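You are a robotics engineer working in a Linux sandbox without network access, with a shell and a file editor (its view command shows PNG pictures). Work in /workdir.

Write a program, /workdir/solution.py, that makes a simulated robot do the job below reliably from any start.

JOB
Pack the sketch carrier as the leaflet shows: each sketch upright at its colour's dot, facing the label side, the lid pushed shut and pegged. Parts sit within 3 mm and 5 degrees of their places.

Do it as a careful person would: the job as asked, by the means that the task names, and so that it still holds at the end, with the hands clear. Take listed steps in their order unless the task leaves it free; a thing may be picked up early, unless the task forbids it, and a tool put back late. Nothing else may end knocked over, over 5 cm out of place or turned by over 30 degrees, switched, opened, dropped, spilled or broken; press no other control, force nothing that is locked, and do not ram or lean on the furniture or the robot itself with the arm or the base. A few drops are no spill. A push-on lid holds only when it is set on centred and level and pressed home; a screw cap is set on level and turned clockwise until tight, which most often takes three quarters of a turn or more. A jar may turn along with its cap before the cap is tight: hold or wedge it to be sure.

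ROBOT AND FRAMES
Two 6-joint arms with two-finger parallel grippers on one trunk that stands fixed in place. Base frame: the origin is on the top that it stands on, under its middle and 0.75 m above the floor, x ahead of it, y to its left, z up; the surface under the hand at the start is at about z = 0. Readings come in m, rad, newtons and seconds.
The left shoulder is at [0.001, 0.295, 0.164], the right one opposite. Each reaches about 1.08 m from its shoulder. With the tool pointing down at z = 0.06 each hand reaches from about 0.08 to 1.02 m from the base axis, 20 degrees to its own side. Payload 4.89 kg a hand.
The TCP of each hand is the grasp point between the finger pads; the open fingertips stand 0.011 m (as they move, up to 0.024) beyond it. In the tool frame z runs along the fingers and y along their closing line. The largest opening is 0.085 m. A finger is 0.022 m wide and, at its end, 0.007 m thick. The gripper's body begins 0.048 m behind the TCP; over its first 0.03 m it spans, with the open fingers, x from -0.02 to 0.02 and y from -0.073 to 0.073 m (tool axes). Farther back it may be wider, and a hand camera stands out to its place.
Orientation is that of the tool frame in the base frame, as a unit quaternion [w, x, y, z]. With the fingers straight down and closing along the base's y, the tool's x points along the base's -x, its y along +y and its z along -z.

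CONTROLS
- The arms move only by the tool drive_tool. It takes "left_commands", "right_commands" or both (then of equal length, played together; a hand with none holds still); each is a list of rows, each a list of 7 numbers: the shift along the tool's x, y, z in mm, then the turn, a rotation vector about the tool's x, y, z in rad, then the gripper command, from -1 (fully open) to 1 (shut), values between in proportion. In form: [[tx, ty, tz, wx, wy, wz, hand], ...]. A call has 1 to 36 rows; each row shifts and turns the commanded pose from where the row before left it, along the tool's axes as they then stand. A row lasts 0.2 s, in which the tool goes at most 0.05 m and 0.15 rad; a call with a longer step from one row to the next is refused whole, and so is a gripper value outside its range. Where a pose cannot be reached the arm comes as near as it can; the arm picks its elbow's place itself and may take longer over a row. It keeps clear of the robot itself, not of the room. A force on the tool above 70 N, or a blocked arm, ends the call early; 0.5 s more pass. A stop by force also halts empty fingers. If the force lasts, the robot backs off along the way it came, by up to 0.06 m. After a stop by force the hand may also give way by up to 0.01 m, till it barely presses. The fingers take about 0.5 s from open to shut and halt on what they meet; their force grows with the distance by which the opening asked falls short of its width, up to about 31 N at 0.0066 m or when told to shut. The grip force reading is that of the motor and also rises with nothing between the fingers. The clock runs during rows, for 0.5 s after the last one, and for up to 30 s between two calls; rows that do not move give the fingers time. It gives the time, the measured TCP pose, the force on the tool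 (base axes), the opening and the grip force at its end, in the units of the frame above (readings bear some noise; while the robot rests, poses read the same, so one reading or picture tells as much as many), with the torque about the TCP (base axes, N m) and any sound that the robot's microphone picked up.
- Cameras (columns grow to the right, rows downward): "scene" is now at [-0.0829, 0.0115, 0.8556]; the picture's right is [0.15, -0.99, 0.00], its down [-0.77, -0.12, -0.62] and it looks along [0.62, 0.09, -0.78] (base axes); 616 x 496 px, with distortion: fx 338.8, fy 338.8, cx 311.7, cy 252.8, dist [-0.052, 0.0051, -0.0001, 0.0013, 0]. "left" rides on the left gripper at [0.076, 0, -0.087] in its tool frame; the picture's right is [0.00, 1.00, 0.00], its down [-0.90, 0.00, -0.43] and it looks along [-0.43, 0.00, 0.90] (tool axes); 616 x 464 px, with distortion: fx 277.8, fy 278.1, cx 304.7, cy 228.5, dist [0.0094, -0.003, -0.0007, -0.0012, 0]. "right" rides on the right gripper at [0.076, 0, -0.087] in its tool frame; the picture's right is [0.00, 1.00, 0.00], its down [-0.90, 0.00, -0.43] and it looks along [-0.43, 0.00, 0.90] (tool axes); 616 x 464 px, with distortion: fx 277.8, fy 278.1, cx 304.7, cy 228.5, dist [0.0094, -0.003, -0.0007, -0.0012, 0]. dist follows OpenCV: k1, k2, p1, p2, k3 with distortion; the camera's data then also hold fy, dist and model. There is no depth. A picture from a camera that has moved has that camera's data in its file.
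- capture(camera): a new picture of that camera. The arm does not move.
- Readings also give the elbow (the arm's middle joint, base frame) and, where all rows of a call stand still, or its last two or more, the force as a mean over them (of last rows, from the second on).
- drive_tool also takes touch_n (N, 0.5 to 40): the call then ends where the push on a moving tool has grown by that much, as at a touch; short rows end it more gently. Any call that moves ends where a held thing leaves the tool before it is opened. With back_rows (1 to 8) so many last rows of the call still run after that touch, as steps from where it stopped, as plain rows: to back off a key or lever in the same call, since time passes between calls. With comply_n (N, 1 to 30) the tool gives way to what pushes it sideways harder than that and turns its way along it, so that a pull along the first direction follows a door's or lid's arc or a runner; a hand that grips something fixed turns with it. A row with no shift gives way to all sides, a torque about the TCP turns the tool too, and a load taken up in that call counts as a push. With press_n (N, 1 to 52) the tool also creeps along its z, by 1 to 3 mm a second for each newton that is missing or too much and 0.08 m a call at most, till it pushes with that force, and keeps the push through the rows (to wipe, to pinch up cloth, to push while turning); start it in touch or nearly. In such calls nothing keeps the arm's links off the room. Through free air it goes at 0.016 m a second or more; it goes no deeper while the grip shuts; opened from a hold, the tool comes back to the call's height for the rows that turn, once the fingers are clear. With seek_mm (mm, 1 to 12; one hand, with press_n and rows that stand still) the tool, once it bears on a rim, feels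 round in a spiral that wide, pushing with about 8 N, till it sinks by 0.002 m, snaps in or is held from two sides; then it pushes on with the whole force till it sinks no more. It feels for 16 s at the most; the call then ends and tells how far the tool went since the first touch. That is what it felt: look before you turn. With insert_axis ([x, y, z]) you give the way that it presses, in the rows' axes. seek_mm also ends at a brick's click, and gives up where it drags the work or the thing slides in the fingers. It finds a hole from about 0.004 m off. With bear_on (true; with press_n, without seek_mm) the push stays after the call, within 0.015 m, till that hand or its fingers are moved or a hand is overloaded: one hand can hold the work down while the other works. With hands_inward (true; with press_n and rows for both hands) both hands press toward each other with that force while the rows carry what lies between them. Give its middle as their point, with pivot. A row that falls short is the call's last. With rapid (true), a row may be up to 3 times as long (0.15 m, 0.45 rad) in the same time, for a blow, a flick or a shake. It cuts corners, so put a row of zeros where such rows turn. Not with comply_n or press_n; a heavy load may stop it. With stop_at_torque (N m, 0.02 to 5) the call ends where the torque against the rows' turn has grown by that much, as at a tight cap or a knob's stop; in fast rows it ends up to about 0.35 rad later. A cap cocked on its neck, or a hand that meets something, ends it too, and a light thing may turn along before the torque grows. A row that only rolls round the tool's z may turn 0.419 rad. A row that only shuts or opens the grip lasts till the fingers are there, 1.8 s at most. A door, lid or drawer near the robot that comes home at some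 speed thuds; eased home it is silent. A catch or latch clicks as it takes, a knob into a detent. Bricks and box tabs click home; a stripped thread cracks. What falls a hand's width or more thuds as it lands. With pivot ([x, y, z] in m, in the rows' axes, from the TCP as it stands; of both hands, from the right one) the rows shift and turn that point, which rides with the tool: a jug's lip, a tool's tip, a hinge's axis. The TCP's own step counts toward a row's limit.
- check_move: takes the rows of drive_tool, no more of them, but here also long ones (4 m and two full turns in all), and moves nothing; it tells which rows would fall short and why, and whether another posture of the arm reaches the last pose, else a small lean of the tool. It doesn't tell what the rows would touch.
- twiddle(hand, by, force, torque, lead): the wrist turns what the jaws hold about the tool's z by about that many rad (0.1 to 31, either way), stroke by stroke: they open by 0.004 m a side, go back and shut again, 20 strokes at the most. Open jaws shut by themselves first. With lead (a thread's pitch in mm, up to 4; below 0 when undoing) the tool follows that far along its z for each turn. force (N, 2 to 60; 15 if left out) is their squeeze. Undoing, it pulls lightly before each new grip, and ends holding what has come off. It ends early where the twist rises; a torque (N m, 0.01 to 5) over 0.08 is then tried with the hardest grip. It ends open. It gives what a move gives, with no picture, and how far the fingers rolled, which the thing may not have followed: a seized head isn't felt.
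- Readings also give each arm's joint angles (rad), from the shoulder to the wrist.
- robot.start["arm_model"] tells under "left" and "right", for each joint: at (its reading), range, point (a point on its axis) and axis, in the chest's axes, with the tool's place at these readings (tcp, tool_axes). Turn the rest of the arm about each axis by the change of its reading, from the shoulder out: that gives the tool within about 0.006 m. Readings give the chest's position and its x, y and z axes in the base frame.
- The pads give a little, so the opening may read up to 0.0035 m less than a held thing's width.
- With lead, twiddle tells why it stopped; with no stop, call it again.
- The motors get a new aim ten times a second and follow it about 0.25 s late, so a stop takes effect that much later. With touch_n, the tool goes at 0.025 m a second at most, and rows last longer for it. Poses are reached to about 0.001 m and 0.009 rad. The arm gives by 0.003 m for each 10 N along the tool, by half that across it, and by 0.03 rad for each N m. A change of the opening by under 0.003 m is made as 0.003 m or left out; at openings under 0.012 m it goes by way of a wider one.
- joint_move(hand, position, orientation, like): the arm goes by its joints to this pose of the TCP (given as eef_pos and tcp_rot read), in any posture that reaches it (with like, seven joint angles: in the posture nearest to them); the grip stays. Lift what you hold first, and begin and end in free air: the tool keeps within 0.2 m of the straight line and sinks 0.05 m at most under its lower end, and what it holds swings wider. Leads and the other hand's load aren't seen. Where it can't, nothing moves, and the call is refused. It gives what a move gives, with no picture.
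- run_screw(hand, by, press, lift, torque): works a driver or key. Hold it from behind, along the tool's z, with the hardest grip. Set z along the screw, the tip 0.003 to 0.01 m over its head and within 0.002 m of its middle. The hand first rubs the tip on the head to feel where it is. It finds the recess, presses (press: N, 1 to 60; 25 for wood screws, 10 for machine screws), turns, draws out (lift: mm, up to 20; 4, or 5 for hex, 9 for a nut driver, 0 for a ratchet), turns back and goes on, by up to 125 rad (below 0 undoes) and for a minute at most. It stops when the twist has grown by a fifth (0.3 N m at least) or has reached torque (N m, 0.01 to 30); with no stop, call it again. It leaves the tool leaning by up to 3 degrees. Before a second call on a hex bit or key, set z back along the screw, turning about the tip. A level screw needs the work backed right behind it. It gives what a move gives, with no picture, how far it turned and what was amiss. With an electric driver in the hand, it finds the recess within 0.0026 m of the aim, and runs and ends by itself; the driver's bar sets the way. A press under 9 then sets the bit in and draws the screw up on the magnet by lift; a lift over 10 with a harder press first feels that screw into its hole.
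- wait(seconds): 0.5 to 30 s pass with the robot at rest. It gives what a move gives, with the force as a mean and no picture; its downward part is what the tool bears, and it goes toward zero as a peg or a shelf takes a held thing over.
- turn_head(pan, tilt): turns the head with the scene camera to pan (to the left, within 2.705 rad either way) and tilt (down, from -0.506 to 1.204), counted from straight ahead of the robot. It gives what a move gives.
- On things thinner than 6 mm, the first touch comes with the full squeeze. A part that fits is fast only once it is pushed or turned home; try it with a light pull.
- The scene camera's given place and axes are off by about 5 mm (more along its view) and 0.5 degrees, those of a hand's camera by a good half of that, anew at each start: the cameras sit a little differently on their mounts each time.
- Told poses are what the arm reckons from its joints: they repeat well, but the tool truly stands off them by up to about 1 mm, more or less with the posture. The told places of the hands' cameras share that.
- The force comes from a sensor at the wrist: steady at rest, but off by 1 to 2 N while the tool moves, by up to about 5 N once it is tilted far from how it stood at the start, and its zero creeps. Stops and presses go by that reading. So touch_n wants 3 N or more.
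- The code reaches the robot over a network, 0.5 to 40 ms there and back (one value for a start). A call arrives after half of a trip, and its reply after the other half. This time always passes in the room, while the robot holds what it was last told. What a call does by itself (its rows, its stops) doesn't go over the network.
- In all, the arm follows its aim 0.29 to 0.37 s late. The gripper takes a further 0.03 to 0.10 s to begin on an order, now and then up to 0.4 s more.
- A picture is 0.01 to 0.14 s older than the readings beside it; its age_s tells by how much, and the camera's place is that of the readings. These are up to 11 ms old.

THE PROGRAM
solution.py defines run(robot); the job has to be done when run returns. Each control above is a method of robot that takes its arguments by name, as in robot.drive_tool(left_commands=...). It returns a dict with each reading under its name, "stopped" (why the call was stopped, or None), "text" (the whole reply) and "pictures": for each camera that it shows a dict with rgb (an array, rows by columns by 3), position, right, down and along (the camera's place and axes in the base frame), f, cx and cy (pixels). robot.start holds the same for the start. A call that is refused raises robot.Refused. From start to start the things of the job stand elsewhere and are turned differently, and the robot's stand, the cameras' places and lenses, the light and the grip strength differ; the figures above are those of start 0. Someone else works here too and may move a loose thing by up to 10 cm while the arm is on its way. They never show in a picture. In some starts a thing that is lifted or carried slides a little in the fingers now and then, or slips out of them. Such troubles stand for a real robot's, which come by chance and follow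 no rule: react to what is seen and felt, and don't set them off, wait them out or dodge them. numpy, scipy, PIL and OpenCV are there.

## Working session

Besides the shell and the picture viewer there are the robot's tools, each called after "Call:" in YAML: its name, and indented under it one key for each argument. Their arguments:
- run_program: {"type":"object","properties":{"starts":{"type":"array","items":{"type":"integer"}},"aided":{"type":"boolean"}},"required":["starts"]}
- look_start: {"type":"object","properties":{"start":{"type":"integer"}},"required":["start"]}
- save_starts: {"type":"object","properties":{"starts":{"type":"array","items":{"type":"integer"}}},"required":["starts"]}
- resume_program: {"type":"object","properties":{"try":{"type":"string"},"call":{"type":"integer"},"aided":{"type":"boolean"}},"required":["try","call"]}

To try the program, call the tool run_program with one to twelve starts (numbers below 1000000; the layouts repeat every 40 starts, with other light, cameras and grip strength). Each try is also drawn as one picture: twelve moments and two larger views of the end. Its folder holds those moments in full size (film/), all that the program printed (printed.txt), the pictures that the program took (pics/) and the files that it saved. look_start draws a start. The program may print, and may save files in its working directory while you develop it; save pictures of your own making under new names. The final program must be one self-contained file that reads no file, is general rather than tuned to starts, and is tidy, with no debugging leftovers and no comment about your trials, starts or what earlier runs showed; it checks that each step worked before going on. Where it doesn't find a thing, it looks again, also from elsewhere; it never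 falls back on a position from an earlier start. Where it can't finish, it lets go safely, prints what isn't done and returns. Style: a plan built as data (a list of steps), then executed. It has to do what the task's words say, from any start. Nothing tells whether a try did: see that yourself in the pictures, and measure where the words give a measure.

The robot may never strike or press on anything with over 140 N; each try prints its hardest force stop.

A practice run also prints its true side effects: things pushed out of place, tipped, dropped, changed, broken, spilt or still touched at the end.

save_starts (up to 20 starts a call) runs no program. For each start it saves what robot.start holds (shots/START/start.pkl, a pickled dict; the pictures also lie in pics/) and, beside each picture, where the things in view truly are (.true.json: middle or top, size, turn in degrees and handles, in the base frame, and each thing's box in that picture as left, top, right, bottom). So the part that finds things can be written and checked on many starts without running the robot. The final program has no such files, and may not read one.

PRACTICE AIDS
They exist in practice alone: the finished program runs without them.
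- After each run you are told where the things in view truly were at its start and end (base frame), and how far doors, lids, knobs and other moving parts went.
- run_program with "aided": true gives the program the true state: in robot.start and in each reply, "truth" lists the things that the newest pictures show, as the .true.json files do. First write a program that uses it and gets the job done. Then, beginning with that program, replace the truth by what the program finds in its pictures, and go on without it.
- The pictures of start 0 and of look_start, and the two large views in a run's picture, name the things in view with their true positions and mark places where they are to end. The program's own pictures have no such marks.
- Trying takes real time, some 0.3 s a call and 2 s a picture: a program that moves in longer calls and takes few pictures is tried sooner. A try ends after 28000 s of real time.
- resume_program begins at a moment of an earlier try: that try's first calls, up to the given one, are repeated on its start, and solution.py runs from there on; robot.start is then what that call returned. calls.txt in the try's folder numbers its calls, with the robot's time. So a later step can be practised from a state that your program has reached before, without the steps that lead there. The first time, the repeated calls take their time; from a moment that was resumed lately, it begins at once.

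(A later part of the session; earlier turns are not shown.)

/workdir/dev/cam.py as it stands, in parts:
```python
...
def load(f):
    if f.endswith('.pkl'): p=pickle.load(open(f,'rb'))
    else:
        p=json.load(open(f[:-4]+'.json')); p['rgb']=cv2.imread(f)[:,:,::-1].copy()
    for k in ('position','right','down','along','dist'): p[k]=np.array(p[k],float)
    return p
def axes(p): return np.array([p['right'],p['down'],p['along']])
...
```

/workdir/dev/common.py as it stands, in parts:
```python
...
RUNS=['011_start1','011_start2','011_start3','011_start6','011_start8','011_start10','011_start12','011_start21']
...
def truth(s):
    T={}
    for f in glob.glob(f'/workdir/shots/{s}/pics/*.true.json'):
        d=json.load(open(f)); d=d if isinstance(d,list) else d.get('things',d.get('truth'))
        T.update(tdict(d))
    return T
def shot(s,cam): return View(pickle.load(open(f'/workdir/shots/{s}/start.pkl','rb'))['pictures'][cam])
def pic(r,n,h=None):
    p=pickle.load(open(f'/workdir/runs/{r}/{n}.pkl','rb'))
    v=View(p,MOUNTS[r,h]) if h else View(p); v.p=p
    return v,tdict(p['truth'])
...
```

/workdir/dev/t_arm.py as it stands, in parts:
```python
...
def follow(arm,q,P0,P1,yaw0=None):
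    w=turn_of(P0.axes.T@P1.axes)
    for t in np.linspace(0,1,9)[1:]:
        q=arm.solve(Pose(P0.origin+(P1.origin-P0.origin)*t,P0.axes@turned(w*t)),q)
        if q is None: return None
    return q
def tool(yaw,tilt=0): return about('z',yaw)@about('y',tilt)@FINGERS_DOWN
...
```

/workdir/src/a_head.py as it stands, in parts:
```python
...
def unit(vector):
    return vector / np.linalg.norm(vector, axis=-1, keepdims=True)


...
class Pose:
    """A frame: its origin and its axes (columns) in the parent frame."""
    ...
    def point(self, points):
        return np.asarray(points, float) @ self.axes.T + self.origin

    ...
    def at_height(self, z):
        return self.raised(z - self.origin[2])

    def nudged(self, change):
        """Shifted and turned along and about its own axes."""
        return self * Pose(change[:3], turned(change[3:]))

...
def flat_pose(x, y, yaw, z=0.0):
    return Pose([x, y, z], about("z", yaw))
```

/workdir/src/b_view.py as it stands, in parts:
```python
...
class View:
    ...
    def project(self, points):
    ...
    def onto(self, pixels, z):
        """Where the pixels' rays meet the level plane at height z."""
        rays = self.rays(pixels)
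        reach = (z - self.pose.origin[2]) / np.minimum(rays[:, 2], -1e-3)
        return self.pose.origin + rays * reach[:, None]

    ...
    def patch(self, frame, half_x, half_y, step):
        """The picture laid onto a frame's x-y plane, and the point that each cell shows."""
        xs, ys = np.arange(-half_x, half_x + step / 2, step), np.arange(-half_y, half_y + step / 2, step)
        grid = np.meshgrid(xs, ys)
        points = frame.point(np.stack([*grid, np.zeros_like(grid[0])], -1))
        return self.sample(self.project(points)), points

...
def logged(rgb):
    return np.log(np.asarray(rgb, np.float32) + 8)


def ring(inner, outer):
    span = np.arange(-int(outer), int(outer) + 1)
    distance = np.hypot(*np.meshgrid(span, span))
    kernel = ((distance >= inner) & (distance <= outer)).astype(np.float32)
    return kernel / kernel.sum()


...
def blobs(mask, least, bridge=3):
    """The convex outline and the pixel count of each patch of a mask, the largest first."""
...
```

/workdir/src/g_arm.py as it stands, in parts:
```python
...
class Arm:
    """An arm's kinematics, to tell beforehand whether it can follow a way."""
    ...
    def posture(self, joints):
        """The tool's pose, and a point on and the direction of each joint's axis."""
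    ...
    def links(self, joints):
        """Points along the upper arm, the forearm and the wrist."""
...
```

View /workdir/dev/m.png

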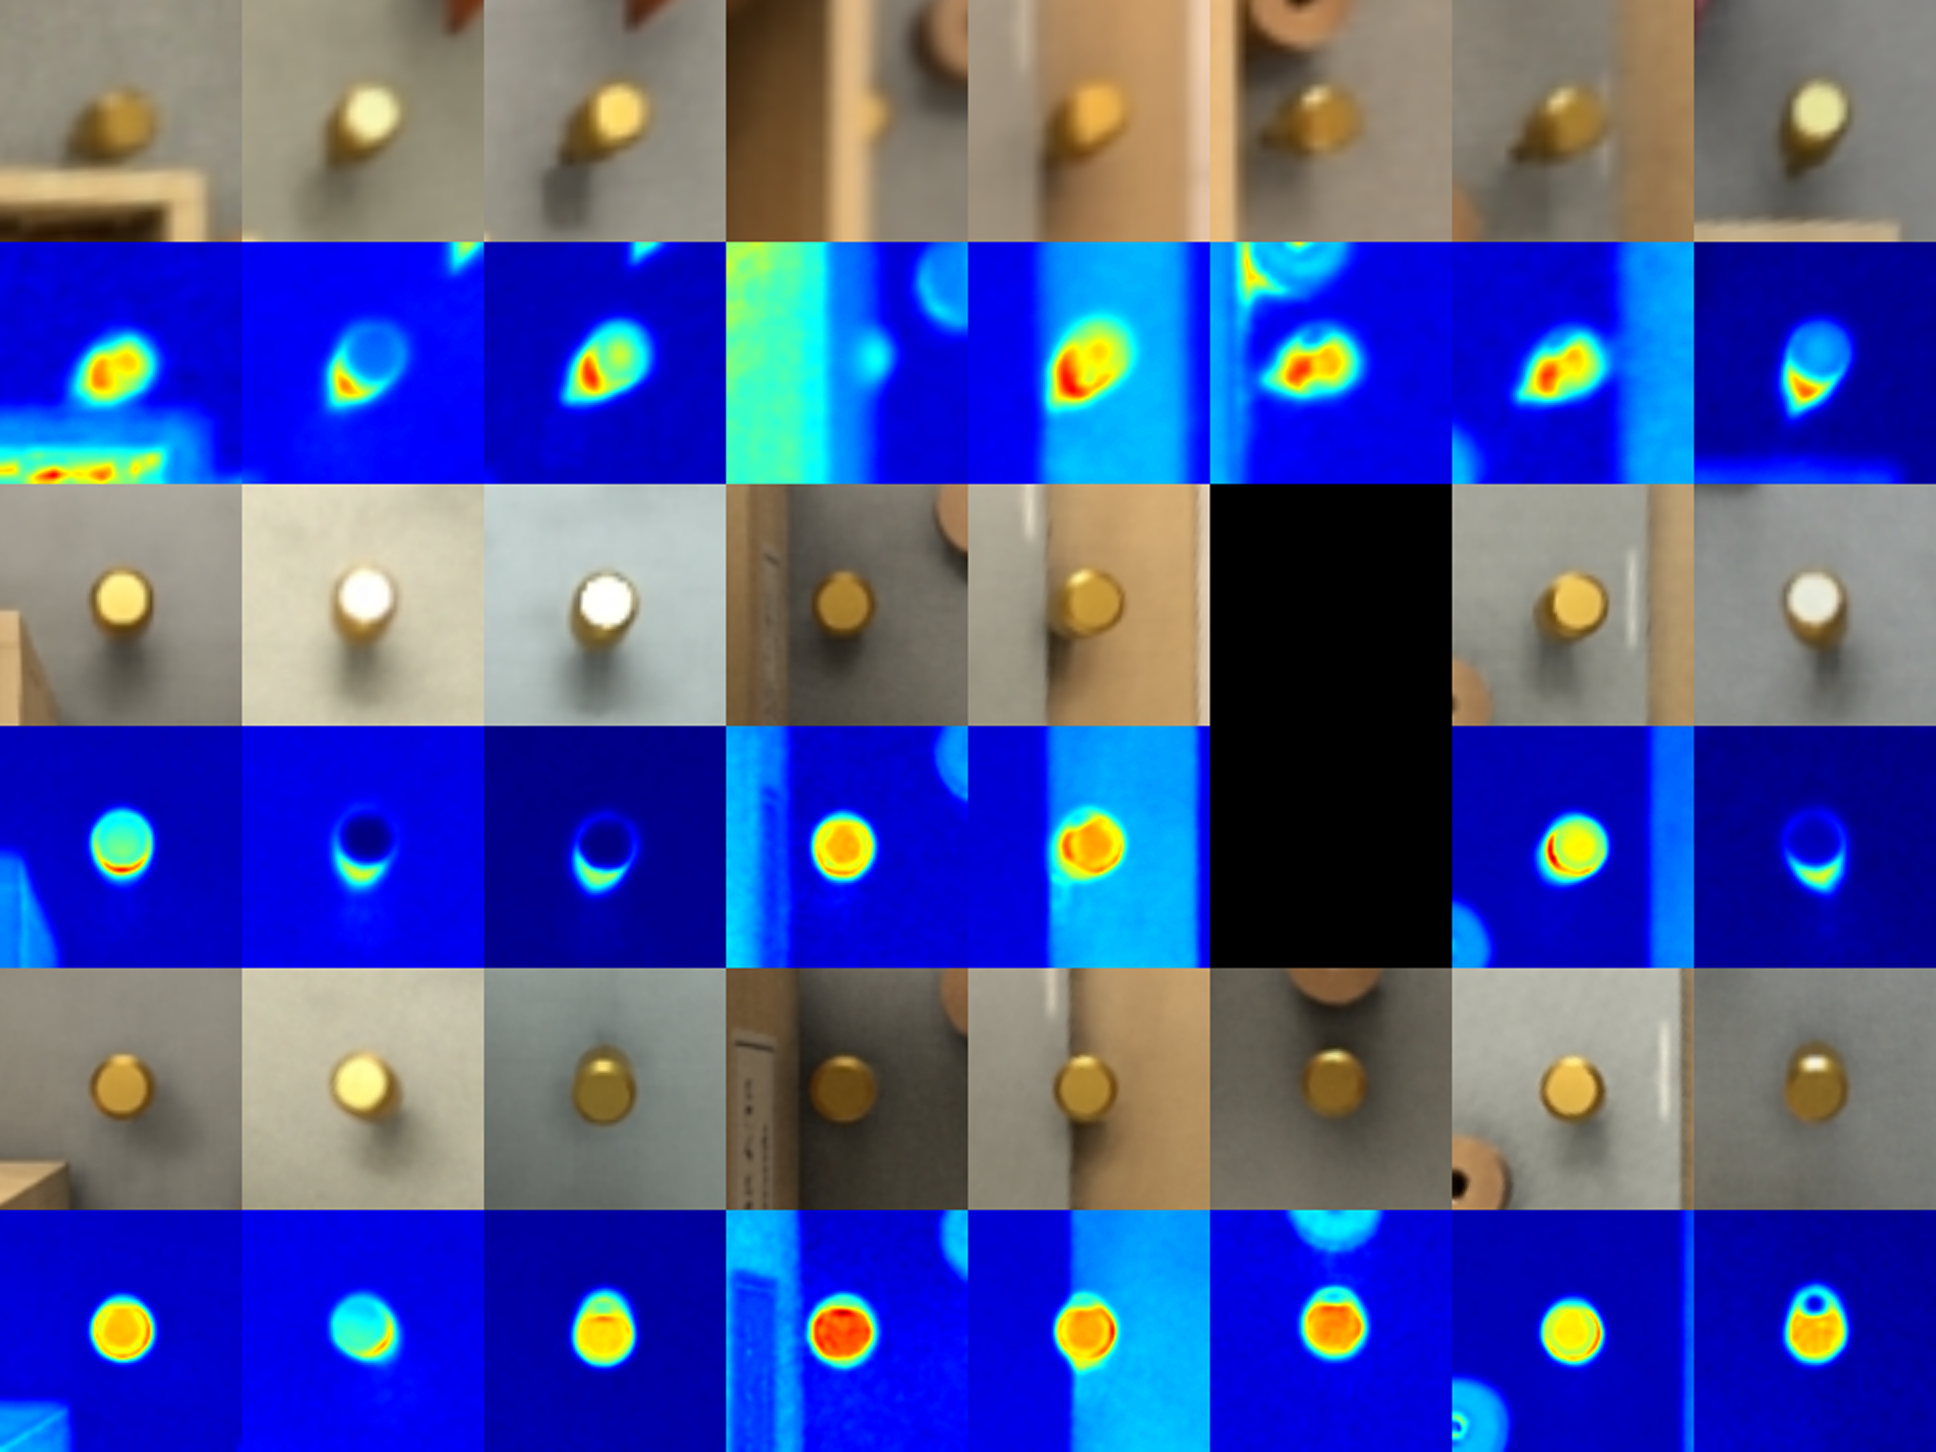

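```bash
cd /workdir; cat > src/f_peg.py <<'E'


# ---------------------------------------------------------------- finding the peg
# The peg's frame has its origin in the middle of the head, and z away from the pin.

PEG_RADIUS, PEG_STANDING_HEIGHT = 0.008, 0.024
PEG_HOME = Pose([0, HOLE_Y, 0.121])
PEG_SURFACE = np.array([[radius * np.cos(angle), radius * np.sin(angle), z]
                        for radius, z in [(0.0061, 0.008), (0.008, 0.0053), (0.008, -0.006), (0.0022, -0.023)]
                        for angle in np.linspace(0, 2 * np.pi, 32, endpoint=False)])
COMPASS = np.array([[np.cos(angle), np.sin(angle)] for angle in np.linspace(0, 2 * np.pi, 24, endpoint=False)]).T


def above_ground(values):
    """How far each cell of a patch lies above the level of those round it."""
    ground = cv2.medianBlur(np.clip(values * 100 + 50, 0, 255).astype(np.uint8), 81)
    return values - (ground / 100 - 0.5)


def brass_outlines(view, middle, reach):
    """The outlines, in pixels, of the peg-sized patches of brass within reach of a point."""
    step = 0.0005
    image, points = view.patch(Pose(middle), reach + 0.02, reach + 0.02, step)
    red, green, blue = cv2.split(logged(cv2.GaussianBlur(image, (0, 0), 1)))
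    brassy = above_ground(2 * green - blue - red) * (red > green - 0.05)
    near_brass = cv2.dilate((brassy > 0.3).astype(np.uint8), ring(0, 15).astype(bool).astype(np.uint8), iterations=2) > 0
    glare = (above_ground(green - 4) > 0.12) & (green > np.log(222))
    for outline, _ in blobs(((brassy > 0.17) | glare) & near_brass, 300, 7):
        size = np.array(cv2.minAreaRect(outline)[1]) * step
        if 0.012 < size.min() < 0.024 and size.max() < 0.045:
            yield view.project(points[tuple(outline.astype(int).T[::-1])])


def fit_peg(view, outline, guess, freedom):
    """The pose near a guess in which the peg fills the outline, and by how far it misses it."""
    scale = 1000 * np.linalg.norm(guess.origin - view.pose.origin) / view.focal[0]

    def misses(values):
        model = view.project(guess.nudged(values[:6] * freedom).point(PEG_SURFACE))
        return np.r_[((model @ COMPASS).max(0) - (outline @ COMPASS).max(0)) * scale + values[6], 0.1 * values[:6], 2 * values[6]]

    fit = least_squares(misses, np.zeros(7), loss="soft_l1", f_scale=0.5, max_nfev=25)
    return np.sqrt(np.mean(fit.fun ** 2)) / 1000, guess.nudged(fit.x[:6] * freedom)


def find_peg(view, near, reach, floor=BOARD_Z):
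    """The pose of the peg, standing or lying at about the height floor; or None."""
    fits = []
    for outline in brass_outlines(view, [near[0], near[1], floor + 0.02], reach):
        points = view.onto(outline, floor + 0.015)
        middle = Pose((points.min(0) + points.max(0)) / 2)
        fits.append(fit_peg(view, outline, middle.at_height(floor + PEG_STANDING_HEIGHT), np.array([0.01, 0.01, 0, 0, 0, 0])))
        along = np.linalg.svd(points - middle.origin, full_matrices=False)[2][0]
        for axis in (along, -along):
            lying = Pose(middle.origin, np.c_[UP, np.cross(axis, UP), axis]).at_height(floor + PEG_RADIUS)
            miss, pose = fit_peg(view, outline, lying, np.array([0, 0.01, 0.01, 0.3, 0, 0]))
            fits.append((miss + 0.0004, pose))
    miss, pose = min(fits, key=lambda fit: fit[0], default=(np.inf, None))
    return pose if miss < 0.0006 + 0.002 * (view.pose.origin[2] - floor) else None


def crossing(first_eye, first_point, second_eye, second_point):
    """The point where two lines of sight come nearest each other."""
    first, second = unit(first_point - first_eye), unit(second_point - second_eye)
    reaches = np.linalg.lstsq(np.c_[first, -second], second_eye - first_eye, rcond=None)[0]
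    return (first_eye + reaches[0] * first + second_eye + reaches[1] * second) / 2
E
cd dev; cat > t_peg2.py <<'E'
from common import *
def desc(f,c): return None if f is None else f"{(f.origin-c-[0,0,0.008])*1000} up{f.axes[2,2]:.0f}"
for r in RUNS:
    S=[]
    for n,h in (('over','left'),('peg_0','right'),('peg_a','right'),('peg_b','right')):
        v,T=pic(r,n,h)
        if 'peg' not in T: continue
        c=np.array(T['peg']['centre']); t=time.time()
        f=find_peg(v,c+[0.03,0.03,0],0.18)
        print(r,n,desc(f,c),f and round(fit_peg(v,min(brass_outlines(v,f.origin,0.03),key=lambda o:np.linalg.norm(o.mean(0)-v.project(f.origin))),f,np.zeros(6))[0]*1000,2),round(time.time()-t,2))
        if f: S.append((v.pose.origin,f.origin))
    if len(S)>1: print('      joint',(crossing(*S[-2],*S[-1])-c-[0,0,0.008])*1000)
for s in range(40):
    if s==18: continue
    T=truth(s); line=str(s)
    if 'peg' not in T: print(s,'no truth'); continue
    c=np.array(T['peg']['centre'])
    for cam in ('left','right'):
        v=shot(s,cam); line+=f"  || {cam} {desc(find_peg(v,c+[0.03,0.03,0],0.18),c)}"
    print(line)
E
python3 t_peg2.py
```

```text
011_start1 over [ 0.85 -0.24  0.  ] up1 0.71 0.31
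011_start1 peg_0 [-0.23 -2.13  0.  ] up1 0.3 0.25
011_start1 peg_a [-0.23 -0.98  0.  ] up1 0.3 0.19
011_start1 peg_b [ 0.5  -0.17  0.  ] up1 0.28 0.18
      joint [ 0.   -0.61  2.56]
011_start2 over [ 0.54 -0.77  0.  ] up1 0.66 0.26
011_start2 peg_0 None None 0.16
011_start2 peg_a [-1.04 -1.78  0.  ] up1 0.37 0.2
011_start2 peg_b [-1.09 -1.61  0.  ] up1 0.38 0.22
      joint [ 1.85  0.65 13.17]
011_start3 over [ 2.76 -2.45  0.  ] up1 0.32 0.23
011_start3 peg_0 [-0.5   0.22  0.  ] up1 0.6 0.18
011_start3 peg_a [-0.78  0.46  0.  ] up1 0.31 0.29
011_start3 peg_b [-1.01  0.01  0.  ] up1 0.36 0.25
      joint [-0.92  0.85 -1.12]Traceback (most recent call last):
  File "/workdir/dev/t_peg2.py", line 10, in <module>
    print(r,n,desc(f,c),f and round(fit_peg(v,min(brass_outlines(v,f.origin,0.03),key=lambda o:np.linalg.norm(o.mean(0)-v.project(f.origin))),f,np.zeros(6))[0]*1000,2),round(time.time()-t,2))
                                              ~~~^^^^^^^^^^^^^^^^^^^^^^^^^^^^^^^^^^^^^^^^^^^^^^^^^^^^^^^^^^^^^^^^^^^^^^^^^^^^^^^^^^^^^^^^^^^^
ValueError: min() iterable argument is empty
```

```bash
cd /workdir/dev; sed -i 's/,f and round(fit_peg.*\*1000,2),round(time/,round(time/' t_peg2.py; python3 t_peg2.py
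```

```text
011_start1 over [ 0.85 -0.24  0.  ] up1 0.4
011_start1 peg_0 [-0.23 -2.13  0.  ] up1 0.32
011_start1 peg_a [-0.23 -0.98  0.  ] up1 0.23
011_start1 peg_b [ 0.5  -0.17  0.  ] up1 0.24
      joint [ 0.   -0.61  2.56]
011_start2 over [ 0.54 -0.77  0.  ] up1 0.38
011_start2 peg_0 None 0.18
011_start2 peg_a [-1.04 -1.78  0.  ] up1 0.25
011_start2 peg_b [-1.09 -1.61  0.  ] up1 0.22
      joint [ 1.85  0.65 13.17]
011_start3 over [ 2.76 -2.45  0.  ] up1 0.3
011_start3 peg_0 [-0.5   0.22  0.  ] up1 0.24
011_start3 peg_a [-0.78  0.46  0.  ] up1 0.26
011_start3 peg_b [-1.01  0.01  0.  ] up1 0.22
      joint [-0.92  0.85 -1.12]
011_start6 over [-53.94 110.28   0.  ] up1 0.18
011_start6 peg_0 [-1.34 -0.41  0.  ] up1 0.15
011_start6 peg_a [-1.8  -0.46  0.  ] up1 0.2
011_start6 peg_b None 0.12
      joint [-1.27 -0.41  4.2 ]
011_start8 over [-3.07  1.91 11.  ] up1 0.15
011_start8 peg_0 [-2.92  0.   11.  ] up1 0.17
011_start8 peg_a [-0.77 -0.5  11.  ] up1 0.16
011_start8 peg_b [-0.66 -0.52 11.  ] up1 0.16
      joint [-0.85 -0.44  8.14]
011_start10 over [-0.88 -0.8   0.  ] up1 0.19
011_start10 peg_a [ 0.29 -2.36  0.  ] up1 0.15
011_start10 peg_b [ 0.57 -1.94  0.  ] up1 0.16
      joint [ 0.36 -2.15  0.85]
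011_start12 over [-0.39 -0.39  0.  ] up1 0.2
011_start12 peg_0 [ 0.49 -0.62  0.  ] up1 0.16
011_start12 peg_a [-0.84 -0.45  0.  ] up1 0.16
011_start12 peg_b [-0.66 -0.27  0.  ] up1 0.17
      joint [-0.7  -0.33  0.52]
011_start21 over [ 0.33 -2.59  0.  ] up1 0.24
011_start21 peg_0 None 0.13
011_start21 peg_a [-0.23 -0.53  0.  ] up1 0.15
011_start21 peg_b [-0.48 -0.63  0.  ] up1 0.14
      joint [-0.35 -0.45 -0.24]
0  || left None  || right [-0.86 -0.14  0.  ] up1
1  || left None  || right [-0.44 -2.94  0.  ] up1
2  || left [ 1.74 -4.9   0.  ] up1  || right [-0.08 -1.76  0.  ] up1
3  || left [-1.38 -2.2   0.  ] up1  || right [-3.45  0.23  0.  ] up1
4  || left [-0.61 -3.84  0.  ] up1  || right [-2.56 -0.07  0.  ] up1
5  || left None  || right [-5.    0.15  0.  ] up1
6  || left None  || right None
7  || left [-2.36 -7.83  0.  ] up1  || right [-1.89  4.27  0.  ] up1
8  || left [-7.21 -4.06 11.  ] up1  || right None
9  || left None  || right [ 4.12 -7.82  0.  ] up1
10  || left [ 1.69 -1.81  0.  ] up1  || right [-1.74 -4.77  0.  ] up1
11  || left [-152.17  138.72   11.  ] up1  || right [-23.87  -5.63  11.  ] up1
12  || left [-1.33 -2.57  0.  ] up1  || right [-3.73  7.96  0.  ] up1
13  || left None  || right [-0.12  0.91  0.  ] up1
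14  || left [ 1.21 -1.55  0.  ] up1  || right [-2.   -4.71  0.  ] up1
15  || left [-10.23   8.17  11.  ] up1  || right None
16  || left [-5.36  0.96  0.  ] up1  || right [ 0.83 -6.17  0.  ] up1
17  || left [-3.46 -2.89  0.  ] up1  || right [-2.35 -6.44  0.  ] up1
19  || left None  || right [-4.24  0.71  0.  ] up1
20  || left [-9.04  5.5  11.  ] up1  || right None
21  || left [ 3.58 -2.58  0.  ] up1  || right [ 3.63 -4.77  0.  ] up1
22  || left [-11.98   7.28  11.  ] up1  || right [ -6.82 -10.36  11.  ] up1
23  || left [-5.02 -2.12  0.  ] up1  || right [-1.03 -0.79  0.  ] up1
24  || left None  || right [-4.02  1.77  0.  ] up1
25  || left [ 1.97 -2.77  0.  ] up1  || right [-1.11  2.02  0.  ] up1
26  || left [-0.42 -4.85  0.  ] up1  || right [ 2.57 -2.45  0.  ] up1
27  || left [-139.96  122.45    0.  ] up1  || right [0.5  1.75 0.  ] up1
28  || left [ 1.28 -4.81  0.  ] up1  || right [-5.51  2.22  0.  ] up1
29  || left None  || right [-1.08 -2.06  0.  ] up1
30  || left [-50.61 173.11   0.  ] up1  || right [ 1.26 -5.39  0.  ] up1
31  || left [2.46 0.48 0.  ] up1  || right [-4.87  0.91  0.  ] up1
32  || left None  || right None
33  || left None  || right [ 2.61 -0.86  0.  ] up1
34  || left [ 5.21 -3.43  0.  ] up1  || right [-2.05 -4.36  0.  ] up1
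35  || left [2.86 0.36 0.  ] up1  || right None
36 no truth
37  || left [-115.85  172.17    0.  ] up1  || right [-2.2  -7.92  0.  ] up1
38  || left [-47.58 145.5    0.  ] up1  || right [-4.28 -2.03  0.  ] up1
39  || left [ 3.99 -5.6   0.  ] up1  || right [-5.18 -2.81  0.  ] up1
```

```bash
cd /workdir; sed -n 1,30p dev/t_arm.py; cat > dev/t_arm3.py <<'E'
exec(open('dev/t_arm.py').read().split("if __name__")[0])
res={}
for s in range(40):
    if s==18: continue
    st=pickle.load(open(f'shots/{s}/start.pkl','rb')); T=truth(s)
    if 'carrier' not in T or 'leaflet' not in T: continue
    Lf=T['leaflet']; F=flat_pose(*Lf['centre'][:2],Lf['yaw']-90)
    pts=F.point([[0.0965-0.1415*t,v,0.265*t] for t in np.linspace(0,1,8) for v in np.linspace(-.21,.21,30)])
    C=np.array(T['carrier']['centre'])*[1,1,0]
    for side in ('right','left'):
        arm=Arm(st,side); q0=np.array(st[side+'_joint angles'])[arm.used]; P0=arm.posture(q0)[0]; sg=1 if side=='left' else -1
        tg={f'park{x},{y}':Pose([x,y*sg,.38],tool(-90)) for x,y in ((.32,.36),(.32,.42),(.36,.36),(.36,.42),(.40,.36))}
        tg['carrier']=Pose(C+[.05,0,.112],tool(-90)); tg['cal']=Pose(C+[0,.04,.2],tool(-90,-20)); tg['cal2']=Pose(C+[0,.04,.2],tool(-90,25)); tg['over']=Pose([.52,.05*sg,.42],tool(0))
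        for k,P in tg.items():
            q=follow(arm,q0,P0,P)
            if q is None: res.setdefault((side,k),[]).append((-1,s)); continue
            Lk=arm.links(q); Lk=np.r_[np.linspace(Lk[0],Lk[11],60),Lk[12:]]
            res.setdefault((side,k),[]).append((int(1000*np.linalg.norm(Lk[:,None]-pts,axis=2).min()),s))
for k,v in res.items(): print(k,sorted(v)[:5])
E
cd /workdir; python3 dev/t_arm3.py
```

```text
import sys,pickle,time,glob,json
exec(''.join(open(f).read() for f in ['src/a_head.py','src/g_arm.py']))
np.set_printoptions(suppress=True,precision=3,linewidth=200)
def truth(s):
    T={}
    for f in glob.glob(f'shots/{s}/pics/*.true.json'):
        d=json.load(open(f)); d=d if isinstance(d,list) else d.get('things',d.get('truth'))
        for t in d: T[t['name']]=t
    return T
def follow(arm,q,P0,P1,yaw0=None):
    w=turn_of(P0.axes.T@P1.axes)
    for t in np.linspace(0,1,9)[1:]:
        q=arm.solve(Pose(P0.origin+(P1.origin-P0.origin)*t,P0.axes@turned(w*t)),q)
        if q is None: return None
    return q
def tool(yaw,tilt=0): return about('z',yaw)@about('y',tilt)@FINGERS_DOWN
if __name__=='__main__':
  for s in range(40):
    if s==18: continue
    st=pickle.load(open(f'shots/{s}/start.pkl','rb')); T=truth(s)
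    if 'sketch carrier leaflet' not in T or 'sketch carrier' not in T: print(s,'no',list(T)); continue
    Lf=T['sketch carrier leaflet']; F=flat_pose(*Lf['centre'][:2],Lf['yaw']-90)
    pts=F.point([[0.0965-0.1415*t,v,0.265*t] for t in np.linspace(0,1,8) for v in np.linspace(-.21,.21,30)])
    C=np.array(T['sketch carrier']['centre'])*[1,1,0]; B=C+[0.035,0.044,0]
    line=f'{s:2d} B{B[:2]} L{np.array(Lf["centre"][:2])} {Lf["yaw"]:.0f} '
    for side in ('right','left'):
        arm=Arm(st,side); q0=np.array(st[side+'_joint angles'])[arm.used]; P0=arm.posture(q0)[0]
        if side=='right':
            tg={'slot':Pose(C+[.05,-.0065,.112],tool(-90)),'org':Pose(B+[.121,-.27,.106],tool(-90)),'back':Pose(C+[0,-.0935,.085],tool(-90,45)),'hole':Pose(C+[0,.0655,.138],tool(-90))}
            if 'locking peg' in T: tg['peg']=Pose(np.array(T['locking peg']['centre'])+[0,0,.025],tool(-90))
```

```bash
cd /workdir; sed -i "s/if 'carrier' not in T or 'leaflet' not in T/T={k.replace('sketch carrier ','').replace('sketch ',''):v for k,v in T.items()}\n    if 'carrier' not in T or 'leaflet' not in T/" dev/t_arm3.py; python3 dev/t_arm3.py; python3 dev/t_arm2.py | cut -c1-330
```

```text
('right', 'park0.32,0.36') [(78, 8), (80, 11), (109, 39), (125, 25), (127, 38)]
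('right', 'park0.32,0.42') [(54, 8), (56, 11), (85, 39), (104, 25), (106, 38)]
('right', 'park0.36,0.36') [(82, 8), (84, 11), (108, 39), (125, 25), (127, 38)]
('right', 'park0.36,0.42') [(57, 8), (59, 11), (88, 39), (108, 25), (110, 38)]
('right', 'park0.4,0.36') [(78, 8), (81, 11), (107, 39), (124, 25), (126, 38)]
('right', 'carrier') [(82, 11), (94, 8), (115, 25), (119, 39), (122, 30)]
('right', 'cal') [(112, 11), (125, 8), (127, 25), (132, 24), (133, 30)]
('right', 'cal2') [(99, 11), (110, 8), (142, 25), (145, 39), (153, 30)]
('right', 'over') [(111, 8), (114, 11), (137, 39), (151, 25), (152, 38)]
('left', 'park0.32,0.36') [(79, 38), (90, 21), (99, 14), (106, 2), (113, 39)]
('left', 'park0.32,0.42') [(54, 38), (61, 21), (71, 14), (81, 2), (90, 39)]
('left', 'park0.36,0.36') [(79, 38), (93, 21), (102, 14), (110, 2), (113, 39)]
('left', 'park0.36,0.42') [(56, 38), (68, 21), (78, 14), (86, 2), (94, 39)]
('left', 'park0.4,0.36') [(76, 38), (90, 21), (101, 14), (108, 2), (111, 39)]
('left', 'carrier') [(91, 38), (106, 14), (111, 21), (111, 31), (120, 5)]
('left', 'cal') [(111, 38), (123, 14), (131, 21), (142, 27), (143, 31)]
('left', 'cal2') [(118, 38), (129, 31), (132, 14), (134, 21), (140, 35)]
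('left', 'over') [(107, 38), (124, 21), (134, 14), (140, 39), (142, 2)]
 2 B[0.5  0.05] | start 152 near 176 mid 158 far 145 far+look 141 far-look 160 far15 142 far30 138 far45 129 park 156 park2 178 | start 160 near  98 mid  79 far  56 far+look  48 far-look  85 far15  66 far30  71 far45  71 park 111 park2 143 
 8 B[ 0.5  -0.05] | start 118 near  79 mid  56 far  34 far+look  26 far-look  62 far15  42 far30  47 far45  47 park  83 park2 112 | start 199 near 177 mid 159 far 144 far+look 140 far-look 162 far15 143 far30 140 far45 132 park 162 park2 186 
11 B[ 0.55 -0.05] | start 124 near  72 mid  49 far  27 far+look  18 far-look  54 far15  32 far30  36 far45  35 park  85 park2 115 | start 246 near 208 mid 186 far 164 far+look 155 far-look 189 far15 161 far30 155 far45 143 park 199 park2 227 
14 B[0.55 0.05] | start 196 near 204 mid 199 far 175 far+look 166 far-look 203 far15 171 far30 163 far45 149 park 209 park2 236 | start 104 near  81 mid  60 far  36 far+look  26 far-look  66 far15  45 far30  50 far45  50 park 103 park2 134 
17 B[0.55 0.05] | start 257 near 232 mid 256 far 234 far+look 225 far-look 259 far15 229 far30 219 far45 203 park 265 park2 289 | start 151 near 109 mid  87 far  62 far+look  50 far-look  93 far15  71 far30  75 far45  74 park 127 park2 161 
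21 B[0.5 0. ] | start 184 near 206 mid 191 far 179 far+look 176 far-look 193 far15 178 far30 174 far45 166 park 194 park2 216 | start 140 near  97 mid  72 far  47 far+look  37 far-look  78 far15  56 far30  61 far45  61 park  94 park2 124 
22 B[0.55 0.05] | start 194 near 222 mid 200 far 181 far+look 175 far-look 203 far15 177 far30 169 far45 156 park 209 park2 233 | start 151 near 109 mid  87 far  62 far+look  51 far-look  93 far15  70 far30  74 far45  72 park 127 park2 161 
27 B[0.55 0.1 ] | start 256 near 222 mid 256 far 231 far+look 222 far-look 259 far15 224 far30 211 far45 192 park 262 park2 285 | start 148 near  90 mid  73 far  50 far+look  41 far-look  79 far15  60 far30  65 far45  65 park 125 park2 159 
38 B[0.5  0.05] | start 132 near 151 mid 128 far 109 far+look 103 far-look 131 far15 108 far30 104 far45  96 park 128 park2 153 | start 125 near  67 mid  56 far  49 far+look  48 far-look  58 far15  48 far30  48 far45  46 park  80 park2 108 
```

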